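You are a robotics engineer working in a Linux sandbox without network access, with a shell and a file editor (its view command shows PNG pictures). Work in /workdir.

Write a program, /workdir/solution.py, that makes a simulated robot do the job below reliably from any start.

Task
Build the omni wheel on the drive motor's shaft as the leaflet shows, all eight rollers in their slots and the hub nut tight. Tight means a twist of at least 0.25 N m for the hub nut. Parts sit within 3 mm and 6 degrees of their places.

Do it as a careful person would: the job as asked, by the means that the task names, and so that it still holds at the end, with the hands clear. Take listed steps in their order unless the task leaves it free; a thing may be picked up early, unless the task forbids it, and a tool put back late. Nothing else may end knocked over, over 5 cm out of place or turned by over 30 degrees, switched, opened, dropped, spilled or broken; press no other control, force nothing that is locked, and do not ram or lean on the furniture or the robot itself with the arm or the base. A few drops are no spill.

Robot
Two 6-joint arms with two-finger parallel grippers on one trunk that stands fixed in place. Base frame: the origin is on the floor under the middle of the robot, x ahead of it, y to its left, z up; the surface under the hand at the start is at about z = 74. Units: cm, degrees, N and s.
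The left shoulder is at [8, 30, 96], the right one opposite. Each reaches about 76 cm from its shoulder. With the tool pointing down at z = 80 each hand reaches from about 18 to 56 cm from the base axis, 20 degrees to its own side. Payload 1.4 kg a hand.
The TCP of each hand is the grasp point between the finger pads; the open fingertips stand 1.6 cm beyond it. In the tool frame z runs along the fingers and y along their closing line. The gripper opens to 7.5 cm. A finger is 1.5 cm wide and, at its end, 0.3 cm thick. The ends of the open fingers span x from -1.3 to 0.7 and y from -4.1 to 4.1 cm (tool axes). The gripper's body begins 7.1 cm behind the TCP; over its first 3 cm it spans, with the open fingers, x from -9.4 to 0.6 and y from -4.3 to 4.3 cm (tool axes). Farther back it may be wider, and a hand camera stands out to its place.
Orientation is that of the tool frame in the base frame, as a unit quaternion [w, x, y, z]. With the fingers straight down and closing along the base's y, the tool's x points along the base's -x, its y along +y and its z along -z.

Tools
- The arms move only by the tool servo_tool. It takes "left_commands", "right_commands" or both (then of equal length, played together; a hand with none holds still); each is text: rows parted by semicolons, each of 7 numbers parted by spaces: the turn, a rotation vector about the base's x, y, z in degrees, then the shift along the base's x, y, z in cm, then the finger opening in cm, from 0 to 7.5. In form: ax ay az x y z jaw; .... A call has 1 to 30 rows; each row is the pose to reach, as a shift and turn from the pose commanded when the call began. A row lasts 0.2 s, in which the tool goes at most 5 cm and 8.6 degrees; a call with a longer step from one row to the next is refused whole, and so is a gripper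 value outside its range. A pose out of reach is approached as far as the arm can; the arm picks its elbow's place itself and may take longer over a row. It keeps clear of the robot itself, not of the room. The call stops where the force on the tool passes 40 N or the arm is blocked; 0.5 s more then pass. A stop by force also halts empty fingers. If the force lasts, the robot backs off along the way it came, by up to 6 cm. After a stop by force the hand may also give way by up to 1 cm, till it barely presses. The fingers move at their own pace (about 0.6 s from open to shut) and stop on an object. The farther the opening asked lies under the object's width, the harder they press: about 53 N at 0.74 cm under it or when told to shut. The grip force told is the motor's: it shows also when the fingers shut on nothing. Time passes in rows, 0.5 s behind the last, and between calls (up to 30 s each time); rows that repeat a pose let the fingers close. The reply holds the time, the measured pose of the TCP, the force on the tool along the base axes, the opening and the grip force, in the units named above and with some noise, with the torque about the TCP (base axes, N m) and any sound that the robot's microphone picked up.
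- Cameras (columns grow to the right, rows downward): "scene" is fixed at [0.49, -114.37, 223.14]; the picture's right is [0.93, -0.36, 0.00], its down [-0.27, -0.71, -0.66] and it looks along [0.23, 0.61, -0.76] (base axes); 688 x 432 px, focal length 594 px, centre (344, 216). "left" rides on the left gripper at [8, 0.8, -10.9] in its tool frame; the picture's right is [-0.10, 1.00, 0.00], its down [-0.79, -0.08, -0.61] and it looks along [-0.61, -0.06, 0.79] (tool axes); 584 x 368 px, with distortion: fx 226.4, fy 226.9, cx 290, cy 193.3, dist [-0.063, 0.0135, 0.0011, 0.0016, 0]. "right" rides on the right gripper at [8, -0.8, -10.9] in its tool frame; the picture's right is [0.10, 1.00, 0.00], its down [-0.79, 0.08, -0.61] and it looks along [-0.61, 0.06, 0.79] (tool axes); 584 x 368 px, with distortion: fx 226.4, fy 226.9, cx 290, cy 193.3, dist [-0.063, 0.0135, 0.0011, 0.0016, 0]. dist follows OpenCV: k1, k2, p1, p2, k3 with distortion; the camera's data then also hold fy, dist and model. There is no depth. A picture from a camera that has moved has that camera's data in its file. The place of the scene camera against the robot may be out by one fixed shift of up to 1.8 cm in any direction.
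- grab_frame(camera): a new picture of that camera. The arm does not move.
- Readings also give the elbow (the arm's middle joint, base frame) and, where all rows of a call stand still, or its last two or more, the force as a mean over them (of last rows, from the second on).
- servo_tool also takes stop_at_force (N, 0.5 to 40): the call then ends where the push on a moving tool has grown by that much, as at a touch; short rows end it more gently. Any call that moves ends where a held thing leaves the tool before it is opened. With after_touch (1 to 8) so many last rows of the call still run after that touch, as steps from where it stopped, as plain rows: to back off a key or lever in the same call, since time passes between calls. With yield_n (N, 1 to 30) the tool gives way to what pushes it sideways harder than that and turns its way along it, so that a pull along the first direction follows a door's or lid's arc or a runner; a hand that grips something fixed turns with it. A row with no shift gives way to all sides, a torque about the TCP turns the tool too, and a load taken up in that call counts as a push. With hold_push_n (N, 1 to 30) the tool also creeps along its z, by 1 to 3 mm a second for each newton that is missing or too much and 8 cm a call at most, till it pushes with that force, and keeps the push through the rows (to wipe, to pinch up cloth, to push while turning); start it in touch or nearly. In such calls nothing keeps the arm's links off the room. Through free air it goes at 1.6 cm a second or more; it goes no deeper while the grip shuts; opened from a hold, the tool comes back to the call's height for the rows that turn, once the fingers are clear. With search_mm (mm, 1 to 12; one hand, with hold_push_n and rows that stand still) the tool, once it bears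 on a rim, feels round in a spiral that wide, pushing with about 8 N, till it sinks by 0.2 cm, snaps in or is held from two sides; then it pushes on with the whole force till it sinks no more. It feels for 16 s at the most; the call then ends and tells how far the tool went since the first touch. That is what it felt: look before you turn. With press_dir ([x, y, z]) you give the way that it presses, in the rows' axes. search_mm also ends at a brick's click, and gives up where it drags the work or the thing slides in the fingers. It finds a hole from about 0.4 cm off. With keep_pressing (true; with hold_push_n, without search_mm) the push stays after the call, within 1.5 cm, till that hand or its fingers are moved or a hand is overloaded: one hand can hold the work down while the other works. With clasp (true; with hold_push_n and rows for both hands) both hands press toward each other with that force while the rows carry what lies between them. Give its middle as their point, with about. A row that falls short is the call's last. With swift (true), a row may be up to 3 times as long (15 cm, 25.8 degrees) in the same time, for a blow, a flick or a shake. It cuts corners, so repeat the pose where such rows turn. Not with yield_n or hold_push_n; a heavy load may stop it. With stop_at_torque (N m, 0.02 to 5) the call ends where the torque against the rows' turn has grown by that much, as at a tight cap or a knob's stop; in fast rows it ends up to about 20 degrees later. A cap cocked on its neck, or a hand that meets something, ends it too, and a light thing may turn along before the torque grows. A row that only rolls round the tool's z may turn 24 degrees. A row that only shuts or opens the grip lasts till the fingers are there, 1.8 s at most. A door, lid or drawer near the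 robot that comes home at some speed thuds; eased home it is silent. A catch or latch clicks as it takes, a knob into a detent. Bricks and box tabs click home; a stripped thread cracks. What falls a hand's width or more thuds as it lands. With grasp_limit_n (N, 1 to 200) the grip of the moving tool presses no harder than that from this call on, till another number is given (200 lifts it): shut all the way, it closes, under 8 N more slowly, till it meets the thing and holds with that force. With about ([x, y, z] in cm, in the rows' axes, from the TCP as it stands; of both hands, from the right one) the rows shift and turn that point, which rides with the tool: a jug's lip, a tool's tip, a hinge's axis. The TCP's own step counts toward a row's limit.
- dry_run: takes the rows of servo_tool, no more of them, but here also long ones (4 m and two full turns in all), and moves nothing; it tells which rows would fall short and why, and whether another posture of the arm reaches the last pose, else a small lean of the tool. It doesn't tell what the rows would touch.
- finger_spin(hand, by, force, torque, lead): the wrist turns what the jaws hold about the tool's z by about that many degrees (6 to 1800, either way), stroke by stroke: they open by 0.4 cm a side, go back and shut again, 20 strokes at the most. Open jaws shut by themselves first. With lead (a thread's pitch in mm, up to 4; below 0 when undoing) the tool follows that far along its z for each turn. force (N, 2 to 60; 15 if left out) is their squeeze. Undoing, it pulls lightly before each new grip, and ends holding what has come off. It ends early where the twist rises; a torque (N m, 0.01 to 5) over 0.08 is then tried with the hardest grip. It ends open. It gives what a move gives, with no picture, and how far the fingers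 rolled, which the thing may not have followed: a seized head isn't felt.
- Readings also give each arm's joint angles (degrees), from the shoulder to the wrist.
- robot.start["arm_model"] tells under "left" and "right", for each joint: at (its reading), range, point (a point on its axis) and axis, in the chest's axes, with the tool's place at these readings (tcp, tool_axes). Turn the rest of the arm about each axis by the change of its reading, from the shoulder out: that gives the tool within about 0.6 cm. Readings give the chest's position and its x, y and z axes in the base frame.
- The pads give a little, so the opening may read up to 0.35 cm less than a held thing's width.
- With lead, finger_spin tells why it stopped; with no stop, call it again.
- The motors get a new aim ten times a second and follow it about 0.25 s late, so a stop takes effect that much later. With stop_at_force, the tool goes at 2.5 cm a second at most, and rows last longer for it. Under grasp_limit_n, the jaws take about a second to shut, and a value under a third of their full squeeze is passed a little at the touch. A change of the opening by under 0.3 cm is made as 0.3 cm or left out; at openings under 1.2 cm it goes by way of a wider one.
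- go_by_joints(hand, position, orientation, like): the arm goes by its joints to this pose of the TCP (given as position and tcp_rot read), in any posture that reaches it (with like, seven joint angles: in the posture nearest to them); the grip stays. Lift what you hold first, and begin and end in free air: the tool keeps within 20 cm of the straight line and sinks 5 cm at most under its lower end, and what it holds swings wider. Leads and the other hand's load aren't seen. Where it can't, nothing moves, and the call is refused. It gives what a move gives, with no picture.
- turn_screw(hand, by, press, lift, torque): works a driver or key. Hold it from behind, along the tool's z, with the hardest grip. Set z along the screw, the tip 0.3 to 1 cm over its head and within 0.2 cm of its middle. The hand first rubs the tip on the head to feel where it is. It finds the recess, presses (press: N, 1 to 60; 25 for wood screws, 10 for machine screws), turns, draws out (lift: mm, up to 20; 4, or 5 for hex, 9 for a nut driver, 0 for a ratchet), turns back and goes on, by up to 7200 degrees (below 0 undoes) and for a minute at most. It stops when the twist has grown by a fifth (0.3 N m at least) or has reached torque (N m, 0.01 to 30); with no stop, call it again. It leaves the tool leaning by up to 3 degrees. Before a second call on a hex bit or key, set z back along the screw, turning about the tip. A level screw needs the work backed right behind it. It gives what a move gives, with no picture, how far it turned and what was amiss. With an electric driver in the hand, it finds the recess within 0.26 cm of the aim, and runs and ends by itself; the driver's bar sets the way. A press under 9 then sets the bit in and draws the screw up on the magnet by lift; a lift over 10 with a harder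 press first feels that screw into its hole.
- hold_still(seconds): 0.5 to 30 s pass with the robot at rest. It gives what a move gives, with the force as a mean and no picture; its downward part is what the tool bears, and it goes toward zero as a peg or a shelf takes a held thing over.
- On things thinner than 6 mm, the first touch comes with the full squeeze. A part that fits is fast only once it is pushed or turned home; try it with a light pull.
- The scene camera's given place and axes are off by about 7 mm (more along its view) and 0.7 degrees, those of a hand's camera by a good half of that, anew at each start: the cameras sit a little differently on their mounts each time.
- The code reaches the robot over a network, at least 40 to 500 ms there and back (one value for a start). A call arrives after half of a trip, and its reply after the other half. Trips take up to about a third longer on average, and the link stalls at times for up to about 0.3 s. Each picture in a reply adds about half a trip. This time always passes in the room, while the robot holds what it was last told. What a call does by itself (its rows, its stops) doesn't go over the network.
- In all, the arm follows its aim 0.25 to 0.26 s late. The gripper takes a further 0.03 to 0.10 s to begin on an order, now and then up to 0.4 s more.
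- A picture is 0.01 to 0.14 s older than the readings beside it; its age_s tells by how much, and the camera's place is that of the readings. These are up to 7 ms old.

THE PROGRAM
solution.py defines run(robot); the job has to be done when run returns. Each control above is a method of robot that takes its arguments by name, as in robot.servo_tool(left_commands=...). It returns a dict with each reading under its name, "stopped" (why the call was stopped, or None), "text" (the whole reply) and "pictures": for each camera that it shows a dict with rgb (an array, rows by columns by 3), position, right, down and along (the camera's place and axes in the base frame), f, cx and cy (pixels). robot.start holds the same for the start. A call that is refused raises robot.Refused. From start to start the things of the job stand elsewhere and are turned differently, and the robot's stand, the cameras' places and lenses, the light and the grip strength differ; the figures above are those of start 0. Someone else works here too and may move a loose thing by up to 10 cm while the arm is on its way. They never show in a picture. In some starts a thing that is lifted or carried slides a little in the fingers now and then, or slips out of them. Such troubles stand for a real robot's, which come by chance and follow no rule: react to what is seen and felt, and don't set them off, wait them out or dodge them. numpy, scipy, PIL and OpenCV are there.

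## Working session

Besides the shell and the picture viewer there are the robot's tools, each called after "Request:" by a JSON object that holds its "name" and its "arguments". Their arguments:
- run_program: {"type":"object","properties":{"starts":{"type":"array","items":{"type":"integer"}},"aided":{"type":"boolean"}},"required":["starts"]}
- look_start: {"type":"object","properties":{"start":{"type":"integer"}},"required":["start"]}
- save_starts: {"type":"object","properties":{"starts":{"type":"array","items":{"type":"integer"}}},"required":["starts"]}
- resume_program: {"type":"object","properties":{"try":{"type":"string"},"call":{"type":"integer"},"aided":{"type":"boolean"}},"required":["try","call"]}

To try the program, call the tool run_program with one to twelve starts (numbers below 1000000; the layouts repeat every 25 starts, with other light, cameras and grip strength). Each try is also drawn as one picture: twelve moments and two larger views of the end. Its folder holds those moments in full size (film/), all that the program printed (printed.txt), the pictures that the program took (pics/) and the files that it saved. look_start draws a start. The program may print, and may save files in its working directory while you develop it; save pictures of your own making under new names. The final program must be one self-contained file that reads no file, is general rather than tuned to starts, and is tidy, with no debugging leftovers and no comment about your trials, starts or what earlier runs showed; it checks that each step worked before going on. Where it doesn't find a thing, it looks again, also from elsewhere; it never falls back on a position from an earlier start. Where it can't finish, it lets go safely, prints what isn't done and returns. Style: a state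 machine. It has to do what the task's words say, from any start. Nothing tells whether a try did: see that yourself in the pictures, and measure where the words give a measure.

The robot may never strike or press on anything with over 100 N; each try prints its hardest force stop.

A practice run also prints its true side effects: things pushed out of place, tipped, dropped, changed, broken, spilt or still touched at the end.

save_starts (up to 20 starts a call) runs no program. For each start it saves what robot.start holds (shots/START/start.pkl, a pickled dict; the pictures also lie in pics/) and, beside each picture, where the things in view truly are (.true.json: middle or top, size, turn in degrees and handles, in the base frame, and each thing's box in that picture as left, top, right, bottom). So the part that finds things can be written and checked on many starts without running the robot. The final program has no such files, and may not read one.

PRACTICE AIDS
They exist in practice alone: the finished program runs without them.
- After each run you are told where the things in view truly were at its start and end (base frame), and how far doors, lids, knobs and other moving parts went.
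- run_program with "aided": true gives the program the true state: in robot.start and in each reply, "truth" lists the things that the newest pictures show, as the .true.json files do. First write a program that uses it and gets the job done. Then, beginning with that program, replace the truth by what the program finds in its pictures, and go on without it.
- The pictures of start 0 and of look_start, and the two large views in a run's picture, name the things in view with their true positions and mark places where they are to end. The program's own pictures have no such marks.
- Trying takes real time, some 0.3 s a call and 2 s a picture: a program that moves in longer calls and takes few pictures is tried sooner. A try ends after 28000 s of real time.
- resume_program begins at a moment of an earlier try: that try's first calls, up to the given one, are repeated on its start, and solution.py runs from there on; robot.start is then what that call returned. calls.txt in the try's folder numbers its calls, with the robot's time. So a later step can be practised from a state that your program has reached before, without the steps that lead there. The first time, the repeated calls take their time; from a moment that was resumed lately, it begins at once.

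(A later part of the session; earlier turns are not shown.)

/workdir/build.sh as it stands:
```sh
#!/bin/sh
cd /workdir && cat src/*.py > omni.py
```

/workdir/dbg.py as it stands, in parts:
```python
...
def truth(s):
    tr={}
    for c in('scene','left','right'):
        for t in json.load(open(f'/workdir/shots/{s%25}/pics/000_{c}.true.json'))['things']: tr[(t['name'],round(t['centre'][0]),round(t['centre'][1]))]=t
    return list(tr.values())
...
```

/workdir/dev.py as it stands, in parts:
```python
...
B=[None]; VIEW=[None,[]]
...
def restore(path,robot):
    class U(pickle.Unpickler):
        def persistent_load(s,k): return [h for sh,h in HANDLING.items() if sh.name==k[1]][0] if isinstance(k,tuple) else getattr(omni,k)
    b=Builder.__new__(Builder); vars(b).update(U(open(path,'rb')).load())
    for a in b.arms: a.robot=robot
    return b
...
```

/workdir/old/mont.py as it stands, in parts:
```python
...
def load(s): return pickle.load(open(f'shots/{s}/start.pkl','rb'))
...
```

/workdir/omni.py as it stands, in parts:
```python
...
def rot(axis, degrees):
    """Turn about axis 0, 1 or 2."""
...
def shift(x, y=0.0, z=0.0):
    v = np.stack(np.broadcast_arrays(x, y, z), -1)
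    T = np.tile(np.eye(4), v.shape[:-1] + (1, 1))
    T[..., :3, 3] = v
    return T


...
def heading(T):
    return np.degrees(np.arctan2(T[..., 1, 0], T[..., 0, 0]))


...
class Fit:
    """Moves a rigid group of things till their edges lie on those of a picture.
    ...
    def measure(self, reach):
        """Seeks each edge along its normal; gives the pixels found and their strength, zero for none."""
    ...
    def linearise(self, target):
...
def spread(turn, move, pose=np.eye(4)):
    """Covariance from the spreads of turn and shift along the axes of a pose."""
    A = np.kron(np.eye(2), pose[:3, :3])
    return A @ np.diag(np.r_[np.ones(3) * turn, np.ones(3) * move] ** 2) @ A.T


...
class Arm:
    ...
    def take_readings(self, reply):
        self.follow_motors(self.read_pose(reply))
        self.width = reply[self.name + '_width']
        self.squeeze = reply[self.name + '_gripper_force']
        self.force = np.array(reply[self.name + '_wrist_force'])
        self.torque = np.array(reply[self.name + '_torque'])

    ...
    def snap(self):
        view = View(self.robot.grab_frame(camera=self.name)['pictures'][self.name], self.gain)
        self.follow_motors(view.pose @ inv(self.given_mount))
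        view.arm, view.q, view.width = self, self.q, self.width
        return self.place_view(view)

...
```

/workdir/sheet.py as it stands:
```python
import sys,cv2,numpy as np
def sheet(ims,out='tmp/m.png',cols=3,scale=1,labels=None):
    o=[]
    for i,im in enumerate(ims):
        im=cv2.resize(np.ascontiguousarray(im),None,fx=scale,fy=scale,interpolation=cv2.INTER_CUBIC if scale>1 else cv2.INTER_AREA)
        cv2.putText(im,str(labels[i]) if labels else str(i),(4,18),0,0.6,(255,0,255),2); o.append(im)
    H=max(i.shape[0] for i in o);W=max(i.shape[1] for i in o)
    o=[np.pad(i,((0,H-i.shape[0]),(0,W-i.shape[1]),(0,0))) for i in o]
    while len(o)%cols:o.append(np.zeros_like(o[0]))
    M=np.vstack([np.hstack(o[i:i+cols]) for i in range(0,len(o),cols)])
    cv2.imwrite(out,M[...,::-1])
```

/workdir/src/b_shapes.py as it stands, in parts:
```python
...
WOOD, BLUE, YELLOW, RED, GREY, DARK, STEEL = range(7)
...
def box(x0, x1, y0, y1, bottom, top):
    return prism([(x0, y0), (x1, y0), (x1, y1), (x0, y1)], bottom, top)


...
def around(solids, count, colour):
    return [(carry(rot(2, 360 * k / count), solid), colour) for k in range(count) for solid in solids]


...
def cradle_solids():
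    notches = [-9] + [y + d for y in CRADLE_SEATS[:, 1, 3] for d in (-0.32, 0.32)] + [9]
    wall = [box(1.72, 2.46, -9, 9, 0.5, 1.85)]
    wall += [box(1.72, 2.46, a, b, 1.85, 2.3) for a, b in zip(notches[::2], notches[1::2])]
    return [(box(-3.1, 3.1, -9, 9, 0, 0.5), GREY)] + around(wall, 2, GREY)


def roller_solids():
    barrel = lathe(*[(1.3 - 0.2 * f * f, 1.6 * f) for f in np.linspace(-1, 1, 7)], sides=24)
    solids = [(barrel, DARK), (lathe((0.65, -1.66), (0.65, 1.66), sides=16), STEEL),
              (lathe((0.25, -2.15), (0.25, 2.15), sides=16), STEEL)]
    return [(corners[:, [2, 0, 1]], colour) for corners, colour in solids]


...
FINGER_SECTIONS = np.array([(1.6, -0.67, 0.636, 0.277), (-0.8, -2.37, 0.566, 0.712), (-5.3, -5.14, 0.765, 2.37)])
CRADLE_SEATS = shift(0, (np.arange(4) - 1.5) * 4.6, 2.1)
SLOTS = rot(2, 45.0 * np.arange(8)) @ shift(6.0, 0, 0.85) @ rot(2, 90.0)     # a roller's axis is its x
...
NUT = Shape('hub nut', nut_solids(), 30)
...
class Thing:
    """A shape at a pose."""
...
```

```bash
cd /workdir; python - <<'E'
s=open('src/b_shapes.py').read()
s=s.replace("""    wall = [box(1.72, 2.46, -9, 9, 0.5, 1.85)]
    wall += [box(1.72, 2.46, a, b, 1.85, 2.3) for a, b in zip(notches[::2], notches[1::2])]
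    return [(box(-3.1, 3.1, -9, 9, 0, 0.5), GREY)] + around(wall, 2, GREY)""","""    wall = [box(1.7, 2.49, -9, 9, 0.6, 1.92)]
    wall += [box(1.7, 2.49, a, b, 1.92, 2.32) for a, b in zip(notches[::2], notches[1::2])]
    return [(box(-3.01, 3.01, -9, 9, 0, 0.6), GREY)] + around(wall, 2, GREY)""")
s=s.replace("(1.3 - 0.2 * f * f, 1.6 * f)","(1.3 - 0.17 * f * f, 1.55 * f)").replace("(np.arange(4) - 1.5) * 4.6, 2.1)","(np.arange(4) - 1.5) * 4.6, 2.13)")
open('src/b_shapes.py','w').write(s)
E
sh build.sh; cat > tmp/z.py <<'E'
import sys,os; sys.path.insert(0,'/workdir'); os.chdir('/workdir/tmp')
import dev
from dbg import *
os.chdir('/workdir'); dev.B[0]=type('B',(),{'job':None})
import collections
R=collections.defaultdict(list)
for s in range(25):
    for t in truth(s): R[t['name']].append(t['centre']+[t['yaw']])
for k,v in R.items(): v=np.array(v); print(k,len(v),v.min(0),v.max(0))
C=pickle.load(open('runs/021_start6/calls.pkl','rb'))
b=dev.restore('runs/021_start6/s0497_choose.pkl',None); a=b.arms[0]; nut=[t for t in b.loose if t.shape is NUT][0]
for n in (499,501):
    a.take_readings(C[n-498][2])
    class G:
        def grab_frame(camera): return C[n-497][2]
    a.robot=G; v=a.snap(); f=Fit(v,[nut],[],nut.pose,spread([.5,.5,3],[.6,.6,.2]),(12,8,5,3,2,2)); nut.pose=f.pose
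    for y in range(0,30,4):
        T=shift(*nut.place)@rot(2,1.*y); f=Fit(v,[Thing(NUT,T)],[],T,spread([.5,.5,8],[.6,.6,.2]),(3,2,2,2)); t,s=f.measure(2); m,_=f.linearise(t)
        print(n,y,'%.1f q%.2f ev%.1f rms %.2f'%(heading(f.pose),f.quality,f.evidence,np.sqrt(np.average(np.minimum(m*m,1),weights=f.share*f.signed*(s>0)))))
E
python tmp/z.py
```

```text
slotted wheel half 25 [  30.8   -5.2   75.4 -147. ] [ 62.1  34.1  75.4 165. ]
wheel cover 25 [  25.6  -20.    74.9 -177. ] [ 60.8   6.   74.9 174. ]
roller 200 [  30.   -43.6   76.1 -128. ] [ 66.5  54.6  76.1 -54. ]
hub nut 24 [  30.2  -43.1   74.9 -179. ] [ 66.6  19.3  74.9 150. ]
roller cradle 45 [  36.6  -41.2   75.1 -128. ] [ 60.1  51.4  75.1 -54. ]
link 4 [ 34.  -81.   75.9 -90. ] [ 39.  -71.   75.9 -90. ]
parts board 8 [ 39.7 -81.   74.8 -90. ] [ 44.7 -71.   74.8 -90. ]
tape measure 4 [ 83.  -32.   77.3 -65. ] [ 83.  -32.   77.3 -65. ]
slider 1 [ 44.2 -92.7  74.9 -91. ] [ 44.2 -92.7  74.9 -91. ]
499 0 3.8 q0.98 ev35.6 rms 0.22
499 4 4.1 q0.98 ev34.5 rms 0.21
499 8 4.2 q0.98 ev36.4 rms 0.22
499 12 4.4 q0.98 ev37.4 rms 0.22
499 16 6.3 q0.98 ev40.9 rms 0.38
499 20 25.5 q0.63 ev17.3 rms 0.72
499 24 33.4 q0.98 ev35.7 rms 0.23
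499 28 33.8 q0.98 ev36.1 rms 0.22
501 0 3.8 q1.00 ev36.5 rms 0.22
501 4 4.0 q1.00 ev35.3 rms 0.21
501 8 4.1 q1.00 ev35.1 rms 0.21
501 12 4.4 q1.00 ev36.1 rms 0.22
501 16 6.7 q0.95 ev41.1 rms 0.43
501 20 26.2 q0.62 ev13.1 rms 0.70
501 24 33.3 q1.00 ev37.5 rms 0.23
501 28 33.6 q1.00 ev36.5 rms 0.22
```

```bash
cd /workdir && ls && wc -l src/*.py && cat src/a_head.py src/b_shapes.py
```

```text
__pycache__
build.sh
dbg.py
dev.py
kin.py
old
omni.py
pics
runs
sheet.py
shots
solution.py
src
start0
tmp
v0000.jpg
vis.py
   99 src/a_head.py
  172 src/b_shapes.py
  213 src/c_view.py
  235 src/d_arm.py
   82 src/e_bench.py
  150 src/f_plan.py
  254 src/g_task.py
 1205 total
"""Builds the omni wheel on the motor shaft: slotted half, eight rollers, cover, hub nut.

Everything is found with the hand cameras by fitting the parts' outlines to the pictures.
A survey calibrates both arms; every grasp and insertion is then corrected from a close look.
Units are cm, degrees and newtons; poses are 4x4 matrices, often stacked in arrays.
"""
from functools import cached_property
from itertools import product

import cv2
import numpy as np
from scipy.ndimage import gaussian_filter1d
from scipy.optimize import least_squares, linear_sum_assignment
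from scipy.spatial import ConvexHull
from scipy.spatial.transform import Rotation

TABLE = 74.0
BENCH = np.array([[21.0, -54.0], [73.0, 64.0]])   # the part of the table top that is searched


class Setback(Exception):
    """A step did not work; the state machine looks at things afresh and goes on."""


# ---------------------------------------------------------------- rigid geometry

def rot(axis, degrees):
    """Turn about axis 0, 1 or 2."""
    a = np.radians(degrees)
    T = np.tile(np.eye(4), np.shape(a) + (1, 1))
    i, j = (axis + 1) % 3, (axis + 2) % 3
    T[..., i, i] = T[..., j, j] = np.cos(a)
    T[..., j, i] = np.sin(a)
    T[..., i, j] = -np.sin(a)
    return T


def shift(x, y=0.0, z=0.0):
    v = np.stack(np.broadcast_arrays(x, y, z), -1)
    T = np.tile(np.eye(4), v.shape[:-1] + (1, 1))
    T[..., :3, 3] = v
    return T


def frame(R, p):
    T = shift(*p)
    T[:3, :3] = R
    return T


def inv(T):
    return np.linalg.inv(T)


def carry(T, points):
    """The points (n x 3) of a frame, as seen from outside it."""
    return np.asarray(points, float) @ np.swapaxes(T[..., :3, :3], -1, -2) + (
        T[..., None, :3, 3] if np.ndim(points) > 1 else T[..., :3, 3])


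def norm(v):
    return np.linalg.norm(v, axis=-1)


def unit(v):
    return v / np.maximum(norm(v), 1e-9)[..., None]


def gap(A, B):
    """Turn vector and shift that take pose B to pose A."""
    R = A[..., :3, :3] @ np.swapaxes(B[..., :3, :3], -1, -2)
    turn = Rotation.from_matrix(R.reshape(-1, 3, 3)).as_rotvec(degrees=True)
    return np.concatenate([turn.reshape(R.shape[:-1]), A[..., :3, 3] - B[..., :3, 3]], -1)


def nudge(T, step):
    """The inverse of gap: pose T turned about its own origin and shifted."""
    R = Rotation.from_rotvec(np.array(step[:3], float), degrees=True).as_matrix()
    return frame(R @ T[:3, :3], T[:3, 3] + step[3:6])


def heading(T):
    return np.degrees(np.arctan2(T[..., 1, 0], T[..., 0, 0]))


def tilt(T):
    return np.degrees(np.arccos(np.clip(T[..., 2, 2], -1, 1)))


def level(T, height):
    """Pose T set upright at the given height."""
    return shift(T[0, 3], T[1, 3], height) @ rot(2, heading(T))


def wrap(angle, period=360.0):
    return (angle + period / 2) % period - period / 2


DOWN = rot(1, 180.0)


# ---------------------------------------------------------------- shapes of the things

WOOD, BLUE, YELLOW, RED, GREY, DARK, STEEL = range(7)
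COLOURS = np.array([[150, 112, 68], [25, 55, 115], [150, 120, 14], [130, 20, 17],
                    [105, 105, 107], [40, 40, 40], [125, 125, 125]], float)


class Shape:
    """A union of convex solids, each with a colour, and sample points along its edges."""

    def __init__(self, name, solids, period=360.0):
        self.name, self.period = name, period      # it looks the same after a turn by the period
        self.corners = [np.asarray(corners, float) for corners, _ in solids]
        self.colours = np.array([colour for _, colour in solids])
        self.middles = np.array([c.mean(0) for c in self.corners])
        self.radii = np.array([norm(c - m).max() for c, m in zip(self.corners, self.middles)])
        self.low, self.high = np.vstack(self.corners).min(0), np.vstack(self.corners).max(0)
        self.radius = norm(np.vstack(self.corners)).max()
        self.planes, samples = [], []
        for corners in self.corners:
            hull = ConvexHull(corners)
            faces = hull.equations
            self.planes.append(faces[np.unique(faces.round(4) + 0.0, axis=0, return_index=True)[1]])
            for i, j in product(range(len(faces)), range(3)):
                other = hull.neighbors[i, j]
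                if other > i and faces[i, :3] @ faces[other, :3] < 0.99995:
                    a, b = corners[np.delete(hull.simplices[i], j)]
                    length = norm(b - a)
                    count = max(1, round(length / 0.2))
                    samples += [(*a + (b - a) * (k + 0.5) / count, *(b - a) / length, *faces[i, :3],
                                 *faces[other, :3], length / count) for k in range(count)]
        self.edges = self.real_edges(np.array(samples))

    def real_edges(self, edges):
        """Drops the samples on seams between the solids."""
        point, along, first, second = (edges[:, None, k:k + 3] for k in (0, 3, 6, 9))
        angle = (np.arange(16)[:, None] + 0.37) * np.pi / 8
        ring = point + 0.012 * (np.cos(angle) * first + np.sin(angle) * np.cross(along, first))
        filled = (self.distance(ring.reshape(-1, 3), 0.01) < 1e-4).reshape(-1, 16).sum(1)
        smooth = (first * second).sum((1, 2)) > 0.9
        return edges[np.where(smooth, filled <= 8, (filled <= 7) | ((filled >= 10) & (filled <= 14)))]

    def distance(self, points, reach):
        """A lower bound of the points' signed distance from the shape, good up to reach."""
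        result = np.ones(len(points)) * reach
        near = np.flatnonzero(np.maximum(self.low - points, points - self.high).max(1) < reach)
        for planes, middle, radius in zip(self.planes, self.middles, self.radii):
            i = near[norm(points[near] - middle) < radius + np.maximum(result[near], 0)]
            result[i] = np.minimum(result[i], (points[i] @ planes[:, :3].T + planes[:, 3]).max(1))
        return result

    def cast(self, origin, rays):
        """Depth, colour and surface normal where rays from the origin first meet the shape."""
        depth, colour, normal = np.full(len(rays), np.inf), np.full(len(rays), WOOD), np.zeros_like(rays)
        offset = self.middles - origin
        near = (offset ** 2).sum(1) - (rays @ offset.T) ** 2 < self.radii ** 2
        for k in np.flatnonzero(near.any(0)):
            i, planes = np.flatnonzero(near[:, k]), self.planes[k]
            slope = rays[i] @ planes[:, :3].T + 1e-12
            reach = -(planes[:, :3] @ origin + planes[:, 3]) / slope
            entries = np.where(slope < 0, reach, -np.inf)
            enter, leave = entries.max(1), np.where(slope > 0, reach, np.inf).min(1)
            hit = (enter > 0) & (enter < leave) & (enter < depth[i])
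            i = i[hit]
            depth[i], colour[i], normal[i] = enter[hit], self.colours[k], planes[entries[hit].argmax(1), :3]
        return depth, colour, normal


def prism(outline, bottom, top):
    return np.array([[x, y, z] for z in (bottom, top) for x, y in outline], float)


def box(x0, x1, y0, y1, bottom, top):
    return prism([(x0, y0), (x1, y0), (x1, y1), (x0, y1)], bottom, top)


def lathe(*profile, sides=32):
    angles = np.arange(sides) * 2 * np.pi / sides
    return np.array([[r * np.cos(a), r * np.sin(a), z] for r, z in profile for a in angles])


def around(solids, count, colour):
    return [(carry(rot(2, 360 * k / count), solid), colour) for k in range(count) for solid in solids]


def wheel_solids(colour, hole, hub, spoke, heads):
    """A hub with a square hole and eight spokes; heads lists the steps of their ends: from, to, height."""
    arc = [(2.61 * np.cos(a), 2.61 * np.sin(a)) for a in np.linspace(-np.pi / 4, np.pi / 4, 11)]
    slope = np.tan(np.pi / 8)
    arms = [carry(rot(2, 22.5), box(2.5, 5.6, -0.3, 0.3, 0, spoke))]
    arms += [prism([(a, 1.7), (b, 1.7), (b, b * slope), (a, a * slope)], 0, height) * [1, side, 1]
             for a, b, height in heads for side in (1, -1)]
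    return around([prism([(hole, -hole), *arc, (hole, hole)], 0, hub)], 4, colour) + around(arms, 8, colour)


def cradle_solids():
    notches = [-9] + [y + d for y in CRADLE_SEATS[:, 1, 3] for d in (-0.32, 0.32)] + [9]
    wall = [box(1.7, 2.49, -9, 9, 0.6, 1.92)]
    wall += [box(1.7, 2.49, a, b, 1.92, 2.32) for a, b in zip(notches[::2], notches[1::2])]
    return [(box(-3.01, 3.01, -9, 9, 0, 0.6), GREY)] + around(wall, 2, GREY)


def roller_solids():
    barrel = lathe(*[(1.3 - 0.17 * f * f, 1.55 * f) for f in np.linspace(-1, 1, 7)], sides=24)
    solids = [(barrel, DARK), (lathe((0.65, -1.66), (0.65, 1.66), sides=16), STEEL),
              (lathe((0.25, -2.15), (0.25, 2.15), sides=16), STEEL)]
    return [(corners[:, [2, 0, 1]], colour) for corners, colour in solids]


def nut_solids():
    lobe = [(2.4 - 0.09 * abs(k), np.radians(7.5 * k)) for k in range(-2, 3)]
    wedges = [prism([(0.41, 0.11), (0.41, -0.11), *[((r - bevel) * np.cos(a), (r - bevel) * np.sin(a)) for r, a in lobe]],
                    0.55, NUT_HEIGHT - 0.1 + bevel) for bevel in (0, 0.1)]
    return around([np.vstack(wedges)], 12, RED) + [(lathe((1.65, 0), (1.65, 0.55)), RED)]


def finger_solids(side):
    sections = [[(x, side * y, z) for x in (back, front) for y in (0.024, 0.024 + thickness)]
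                for z, back, front, thickness in FINGER_SECTIONS]
    return [(np.array(a + b), DARK) for a, b in zip(sections, sections[1:])]


COLLAR, SQUARE_TOP, STUD_TOP = 7.8, 10.38, 12.68      # heights on the motor
HUB, BOSS_TOP, COVER_HEIGHT, NUT_HEIGHT = 1.17, 2.8, 1.76, 1.75
FINGER_SECTIONS = np.array([(1.6, -0.67, 0.636, 0.277), (-0.8, -2.37, 0.566, 0.712), (-5.3, -5.14, 0.765, 2.37)])
CRADLE_SEATS = shift(0, (np.arange(4) - 1.5) * 4.6, 2.13)
SLOTS = rot(2, 45.0 * np.arange(8)) @ shift(6.0, 0, 0.85) @ rot(2, 90.0)     # a roller's axis is its x

MOTOR = Shape('motor', [
    (box(-4.93, 4.93, -4.93, 4.93, 0, 0.8), GREY), (lathe((2.44, 0.8), (2.44, 4.58)), DARK),
    (lathe((2.7, 4.58), (2.7, 6.6)), STEEL), (lathe((1.77, 6.6), (1.77, COLLAR)), STEEL),
    (np.vstack([box(-0.7, 0.7, -0.7, 0.7, COLLAR, SQUARE_TOP - 0.15),
                box(-0.56, 0.56, -0.56, 0.56, COLLAR, SQUARE_TOP)]), STEEL),
    (lathe((0.4, SQUARE_TOP), (0.4, STUD_TOP - 0.12), (0.29, STUD_TOP), sides=20), STEEL)], 90)
HALF = Shape('slotted half',
             wheel_solids(BLUE, 0.715, HUB, 1.12, [(4.59, 5.72, 1.12), (5.72, 6.29, 0.6), (6.29, 6.65, 1.12)])
             + around([prism([(0.715, -0.715), (1.3, -1.3), (1.3, 1.3), (0.715, 0.715)], HUB, BOSS_TOP)], 4, BLUE), 90)
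COVER = Shape('cover', wheel_solids(YELLOW, 1.32, COVER_HEIGHT, 0.78, [(4.59, 6.65, 0.78)]), 90)
NUT = Shape('hub nut', nut_solids(), 30)
ROLLER = Shape('roller', roller_solids(), 180)
CRADLE = Shape('cradle', cradle_solids(), 180)
FINGERS = [Shape('finger', finger_solids(side)) for side in (1, -1)]
PALM = box(-9.4, 1.8, -7.2, 7.2, -11.0, -5.0)


class Thing:
    """A shape at a pose."""

    def __init__(self, shape, pose):
        self.shape, self.pose = shape, pose
        self.grip = None        # its pose in the tool's frame while it is held
        self.cradle = None      # the cradle that a roller lies in

    @property
    def place(self):
        return self.pose[:3, 3]

    def moved(self, motion):
        return Thing(self.shape, motion @ self.pose)


def cast(things, origin, rays):
    """Depth, colour and surface normal of what the rays meet first."""
    depth, colour, normal = np.full(len(rays), np.inf), np.full(len(rays), WOOD), np.zeros_like(rays)
    for thing in things:
        R = thing.pose[:3, :3]
        d, c, n = thing.shape.cast((origin - thing.place) @ R, rays @ R)
        first = d < depth
        depth[first], colour[first], normal[first] = d[first], c[first], n[first] @ R.T
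    return depth, colour, normal
```

```bash
cd /workdir && cat src/c_view.py src/e_bench.py
```

```text
# ---------------------------------------------------------------- pictures

def contrast_table():
    """For each pair of colours, the mix of channels that steps up by one from the second to the first."""
    table = np.zeros((len(COLOURS), len(COLOURS), 3))
    for (i, inner), (o, outer) in product(enumerate(COLOURS), repeat=2):
        kept, dropped = (outer, inner) if i == DARK else (inner, outer)
        mix = kept - unit(dropped) * (kept @ unit(dropped))     # blind to shadows on the dropped colour
        if norm(mix) < 10:
            mix = np.ones(3) * ((i == DARK) != (o == DARK))
        if mix.any():
            table[i, o] = mix / (mix @ (inner - outer)) * (inner + outer).sum() / 2
    return table


CONTRAST = contrast_table()


class View:
    """A hand camera's picture with its lens and its pose."""

    def __init__(self, picture, gain=1.0):
        self.rgb = (picture['rgb'] * gain).astype(np.float32)
        self.size = np.array(self.rgb.shape[1::-1])
        self.focal = np.array([picture['f'], picture.get('fy', picture['f'])])
        self.centre = np.array([picture['cx'], picture['cy']])
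        self.dist = np.array(picture.get('dist', np.zeros(5)), float)
        axes = np.array([picture['right'], picture['down'], picture['along']]).T
        self.pose = frame(Rotation.from_matrix(axes).as_matrix(), picture['position'])
        self.hidden = np.zeros(self.rgb.shape[:2], bool)      # covered by the hand and what it holds

    @property
    def eye(self):
        return self.pose[:3, 3]

    def project(self, points):
        X = (points - self.eye) @ self.pose[:3, :3]
        xy = X[..., :2] / np.maximum(X[..., 2:], 0.3)
        x, y = np.moveaxis(xy / np.maximum(norm(xy)[..., None] / 2.5, 1), -1, 0)
        k1, k2, p1, p2 = self.dist[:4]
        r2 = x * x + y * y
        g = 1 + k1 * r2 + k2 * r2 * r2
        return np.stack([x * g + 2 * p1 * x * y + p2 * (r2 + 2 * x * x),
                         y * g + p1 * (r2 + 2 * y * y) + 2 * p2 * x * y], -1) * self.focal + self.centre

    def rays(self, pixels):
        K = np.array([[self.focal[0], 0, self.centre[0]], [0, self.focal[1], self.centre[1]], [0, 0, 1]])
        xy = cv2.undistortPoints(np.array(pixels, float).reshape(-1, 1, 2), K, self.dist).reshape(-1, 2)
        return unit(np.c_[xy, np.ones(len(xy))]) @ self.pose[:3, :3].T

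    def ground(self, pixels, height):
        """Where the pixels' rays meet a level plane."""
        rays = self.rays(pixels)
        return self.eye + rays * ((height - self.eye[2]) / np.minimum(rays[:, 2], -1e-3))[:, None]

    def open_at(self, pixels, hidden=None):
        """Which pixels lie in the picture and are not covered."""
        u, v = np.moveaxis(np.clip(pixels.round(), 0, self.size - 1).astype(int), -1, 0)
        inside = ((pixels > 2) & (pixels < self.size - 3)).all(-1)
        return inside & ~(self.hidden if hidden is None else hidden)[v, u]

    def outline(self, things, solids=()):
        mask = np.zeros(self.rgb.shape[:2], np.uint8)
        for corners in [carry(t.pose, c) for t in things for c in t.shape.corners] + list(solids):
            hull = cv2.convexHull((self.project(corners) * 8).round().astype(np.int32))
            cv2.fillConvexPoly(mask, hull, 1, shift=3)
        return mask

    @cached_property
    def hues(self):
        """Each pixel's nearest colour regardless of brightness; all colourless ones count as grey."""
        rgb = cv2.GaussianBlur(self.rgb, (0, 0), 0.7) + 0.5
        known = COLOURS[:DARK] / COLOURS[:DARK].sum(1, keepdims=True)
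        hue = rgb / rgb.sum(2, keepdims=True)
        return ((known ** 2).sum(1) - 2 * hue @ known.T).argmin(2)

    def blobs(self, colour, least, most):
        """Table points of the patches of a colour whose area (cm2) is between least and most."""
        mask = cv2.morphologyEx(((self.hues == colour) & ~self.hidden).astype(np.uint8), cv2.MORPH_CLOSE, np.ones((3, 3)))
        count, labels, stats, _ = cv2.connectedComponentsWithStats(mask)
        for k in 1 + np.flatnonzero(stats[1:count, cv2.CC_STAT_AREA] > 30):
            pixels = np.argwhere(labels == k)[:, ::-1]
            middle = pixels.mean(0)
            a, b, c = self.ground(middle + [[0, 0], [1, 0], [0, 1]], TABLE + 1)
            area = len(pixels) * norm(np.cross(b - a, c - a))
            if least < area < most and (a[:2] > BENCH[0]).all() and (a[:2] < BENCH[1]).all():
                yield a

    def match(self, shape, pose, turns, reach):
        """Slides the shape's outline over the table; gives the best score (up to 1) and its pose."""
        colour = min(shape.colours[0], GREY)
        pad = reach + 1
        layers = [np.pad(np.where(self.hidden, 0.5, self.hues == c).astype(np.float32), pad, constant_values=0.5)
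                  for c in (colour, WOOD)]
        best = (-1.0, pose)
        for T in pose @ rot(2, np.asarray(turns, float)):
            body = self.outline([Thing(shape, T)])
            grown = cv2.dilate(body, np.ones((11, 11)))
            ring = grown - cv2.dilate(body, np.ones((5, 5)))
            if body.sum() < 20 or ring.sum() < 20:
                continue
            u, v, w, h = cv2.boundingRect(grown)
            window = np.s_[v + pad - reach:v + h + pad + reach, u + pad - reach:u + w + pad + reach]
            scores = sum(cv2.matchTemplate(layer[window], (mask[v:v + h, u:u + w] / mask.sum()).astype(np.float32),
                                           cv2.TM_CCORR) for layer, mask in zip(layers, (body, ring))) - 1
            _, score, _, offset = cv2.minMaxLoc(scores)
            if score > best[0]:
                start, end = self.ground(np.array([u + w / 2, v + h / 2]) + [[0, 0], np.array(offset) - reach], T[2, 3] + 0.5)
                best = (score, shift(*(end - start)) @ T)
        return best


class Fit:
    """Moves a rigid group of things till their edges lie on those of a picture.

    The first thing's pose is held to the prior pose with the given covariance of turn and shift.
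    """

    def __init__(self, view, group, others, prior, spread, ranges=(8, 5, 3, 2), hidden=None):
        self.view, self.group, self.others = view, group, others
        self.hidden = view.hidden if hidden is None else hidden
        self.pose, self.bias = group[0].pose, 0.0
        self.quality = self.evidence = self.seen = 0.0
        self.information = np.zeros((6, 6))
        stiffness = np.diag([0.0] * 6 + [6.0])
        stiffness[:6, :6] = np.linalg.inv(spread)
        for k, reach in enumerate(ranges):
            if k in (0, len(ranges) - 2) and not self.sample_edges():
                return
            target, strength = self.measure(reach)
            for _ in range(3):
                miss, J = self.linearise(target)
                weight = self.share * np.minimum(strength / 0.2, 1) / (1 + (miss / (0.25 * reach)) ** 2) / (0.35 * reach) ** 2
                H = J.T @ (J * weight[:, None])
                step = -np.linalg.solve(H + stiffness, J.T @ (weight * miss) + stiffness @ np.r_[gap(self.pose, prior), self.bias])
                self.pose, self.bias = nudge(self.pose, step), self.bias + step[6]
        self.information = H[:6, :6] - np.outer(H[6, :6], H[6, :6]) / (H[6, 6] + stiffness[6, 6])
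        found = self.share * (strength > 0) * (np.abs(miss) < 1.0)
        self.seen = self.share[self.signed].sum()
        self.quality = found[self.signed].sum() / max(self.seen, 4.0)
        self.evidence = (found * np.minimum(strength / 0.1, 1) - 0.4 * self.share).sum()

    @property
    def motion(self):
        return self.pose @ inv(self.group[0].pose)

    def sample_edges(self):
        """Lists the edge points that should show, with their outward normals and colours."""
        view = self.view
        group = [thing.moved(self.motion) for thing in self.group]
        edges = np.vstack([np.c_[carry(t.pose, t.shape.edges[:, :3]),
                                 (t.shape.edges[:, 3:12].reshape(-1, 3) @ t.pose[:3, :3].T).reshape(-1, 9),
                                 t.shape.edges[:, 12]] for t in group])
        sight = edges[:, :3] - view.eye
        first, second = (edges[:, 6:9] * sight).sum(1) < 0, (edges[:, 9:12] * sight).sum(1) < 0
        smooth = (edges[:, 6:9] * edges[:, 9:12]).sum(1) > 0.9
        keep = np.where(smooth, first != second, first | second) & view.open_at(view.project(edges[:, :3]), self.hidden)
        if keep.sum() < 8:
            return False
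        edges, sight = edges[keep], sight[keep]
        pixels = view.project(edges[:, :3])
        along = view.project(edges[:, :3] + edges[:, 3:6] * edges[:, 12:]) - pixels
        normal = unit(along[:, ::-1] * [1, -1])
        rays = view.rays(pixels + np.array([-1.6, -0.25, 0.25, 1.6])[:, None, None] * normal)
        depth, colour, facing = cast(group + self.others, view.eye, rays)
        depth, colour, facing = np.minimum(depth, 1e3).reshape(4, -1), colour.reshape(4, -1), facing.reshape(4, -1, 3)
        flip = depth[2] < depth[1]
        inner, outer = np.where(flip, colour[[2, 1]], colour[[1, 2]])
        shows = (inner != outer) | ((facing[1] * facing[2]).sum(1) < 0.8) | (np.abs(depth[1] - depth[2]) > 0.8)
        keep = (shows & (colour[0] == colour[1]) & (colour[2] == colour[3]) & (inner != WOOD)
                & (np.abs(depth[1:3].min(0) - norm(sight)) < 0.6))
        self.points = carry(inv(self.pose), edges[keep, :3])
        self.normal = np.where(flip[:, None], -normal, normal)[keep]
        self.mix = CONTRAST[inner[keep], outer[keep]]
        self.signed = self.mix.any(1)
        self.share = np.minimum(norm(along[keep]) / 4, 1)
        return keep.sum() >= 8

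    def measure(self, reach):
        """Seeks each edge along its normal; gives the pixels found and their strength, zero for none."""
        pixels = self.view.project(carry(self.pose, self.points))
        offsets = np.arange(-reach - 2, reach + 2.01, 0.5)
        track = pixels[:, None] + offsets[:, None] * self.normal[:, None]
        across = self.normal[:, None, ::-1] * [1, -1]
        rgb = sum(cv2.remap(self.view.rgb, (track + k * across).astype(np.float32), None, cv2.INTER_LINEAR)
                  for k in (-1, 0, 1)) / 3
        light = rgb.sum(2) + 15
        signal = np.where(self.signed[:, None], (rgb * self.mix[:, None]).sum(2) / light.mean(1, keepdims=True), np.log(light))
        slope = -2 * gaussian_filter1d(signal, 1.2, axis=1, order=1)
        slope = np.where(self.signed[:, None], slope, np.abs(slope) * (reach <= 2))
        peak = (slope > 0.04) & (slope >= np.roll(slope, 1, 1)) & (slope >= np.roll(slope, -1, 1))
        score = slope * np.exp(-0.5 * (offsets / reach) ** 2) * peak * self.view.open_at(track, self.hidden)
        best = score[:, 4:-4].argmax(1) + 4
        a, b, c = (slope[np.arange(len(best)), best + k] for k in (-1, 0, 1))
        good = score[np.arange(len(best)), best] > 0
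        offset = offsets[best] + good * 0.25 * (a - c) / np.minimum(a - 2 * b + c, -1e-6)
        return pixels + offset[:, None] * self.normal, b * good

    def linearise(self, target):
        points = carry(self.pose, self.points)
        arm = points - self.pose[:3, 3]
        moves = [np.cross(np.radians(e), arm) for e in np.eye(3)] + list(np.eye(3))
        pixels = self.view.project(points)
        J = [((self.view.project(points + 0.01 * move) - pixels) * self.normal).sum(1) / 0.01 for move in moves]
        return ((pixels - target) * self.normal).sum(1) + self.bias * self.signed, np.stack(J + [1.0 * self.signed], 1)


def spread(turn, move, pose=np.eye(4)):
    """Covariance from the spreads of turn and shift along the axes of a pose."""
    A = np.kron(np.eye(2), pose[:3, :3])
    return A @ np.diag(np.r_[np.ones(3) * turn, np.ones(3) * move] ** 2) @ A.T


# ---------------------------------------------------------------- finding things

AREAS = {HALF: (25, 170), COVER: (25, 170), NUT: (9, 50), MOTOR: (60, 400), CRADLE: (60, 330)}   # in a picture, cm2
GOOD_FIT = 0.55


def cradle_rollers(cradle):
    rollers = [Thing(ROLLER, cradle.pose @ seat) for seat in CRADLE_SEATS]
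    for roller in rollers:
        roller.cradle = cradle
    return rollers


def fit_on_table(view, group, others, sigma, turns, reach):
    """Fits a thing that stands on the table within reach (cm) of where it is thought to be."""
    thing = group[0]
    pixels = int(np.clip(reach * view.focal[0] / norm(thing.place - view.eye), 6, 70))
    score, pose = view.match(thing.shape, level(thing.pose, TABLE), turns, pixels)
    score, pose = view.match(thing.shape, pose, [-5, -2, 0, 2, 5], 8) if score > 0.2 else (score, pose)
    if score < 0.3:
        return None
    poses = [pose, pose @ rot(2, 45.0)] if thing.shape in (HALF, COVER) else [pose]
    fits = [Fit(view, [t.moved(T @ inv(thing.pose)) for t in group], others, T, sigma) for T in poses]
    fit = max(fits, key=lambda f: f.evidence)
    fit.score = score + fit.quality
    return fit if fit.quality > GOOD_FIT else None


def sightings(view, shapes, sigma):
    """Fits of the shapes to the patches of their colour anywhere in a picture."""
    found = []
    for shape in shapes:
        period = {HALF: 45, COVER: 45, NUT: 1}.get(shape, shape.period)
        for spot in view.blobs(min(shape.colours[0], GREY), *AREAS[shape]):
            thing = Thing(shape, shift(spot[0], spot[1], TABLE))
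            group = [thing] + (cradle_rollers(thing) if shape is CRADLE else [])
            fit = fit_on_table(view, group, [], sigma, range(0, period, 9 if period < 90 else 15), 7 if shape is MOTOR else 3)
            if fit and fit.score > 1.25:
                fit.shape, fit.relative = shape, inv(view.pose) @ fit.pose
                found.append(fit)
    return found


def clusters(fits, shape, count, radius):
    """Groups the sightings of a shape by place; gives the best groups, each with its best sighting first."""
    groups = []
    for fit in sorted((f for f in fits if f.shape is shape), key=lambda f: -f.score * min(f.seen, 150)):
        fit.pose = fit.view.pose @ fit.relative
        home = next((g for g in groups if norm(g[0].pose[:2, 3] - fit.pose[:2, 3]) < radius), None)
        groups.append([fit]) if home is None else home.append(fit)
    return sorted(groups, key=lambda g: -sum(f.score * min(f.seen, 150) for f in g))[:count]


def calibrate(arms, groups):
    """Finds the arms' errors that make all sightings of each thing agree on one level pose."""
    fits = [f for group in groups for f in group]
    owner = np.array([k for k, group in enumerate(groups) for _ in group])
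    readings = np.array([f.view.q for f in fits])
    in_tool = np.array([f.view.arm.mount @ f.relative for f in fits])
    period = np.array([45.0 if f.shape in (HALF, COVER) else f.shape.period for f in fits])
    floor = spread(0.3, 0.07)
    weights = np.array([np.linalg.cholesky(np.linalg.inv(4 * np.linalg.inv(f.information + 0.01 * np.eye(6)) + floor)).T
                        for f in fits])
    usual = np.tile([1.5, 2, 2, 3, 3, 3, 1.5, 1.5, 1.5, 0.08, 0.08, 0.25], 2)

    def misses(x):
        seen = in_tool.copy()
        for arm, error in zip(arms, x[:24].reshape(2, 12)):
            own = [f.view.arm is arm for f in fits]
            seen[own] = arm.true_pose(readings[own], error) @ in_tool[own]
        px, py, turn = x[24:].reshape(-1, 3)[owner].T
        miss = gap(seen, shift(px, py, TABLE) @ rot(2, heading(seen) - wrap(heading(seen) - turn, period)))
        miss = np.einsum('nij,nj->ni', weights, miss)
        return np.r_[(miss / (1 + (miss ** 2).sum(1, keepdims=True) / 12) ** 0.25).ravel(), x[:24] / usual]

    places = [(*g[0].pose[:2, 3], heading(g[0].pose)) for g in groups]
    x = least_squares(misses, np.r_[arms[0].error, arms[1].error, np.ravel(places)], max_nfev=25).x
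    for arm, error in zip(arms, x[:24].reshape(2, 12)):
        arm.error = error
    return [shift(px, py, TABLE) @ rot(2, turn) for px, py, turn in x[24:].reshape(-1, 3)]
```

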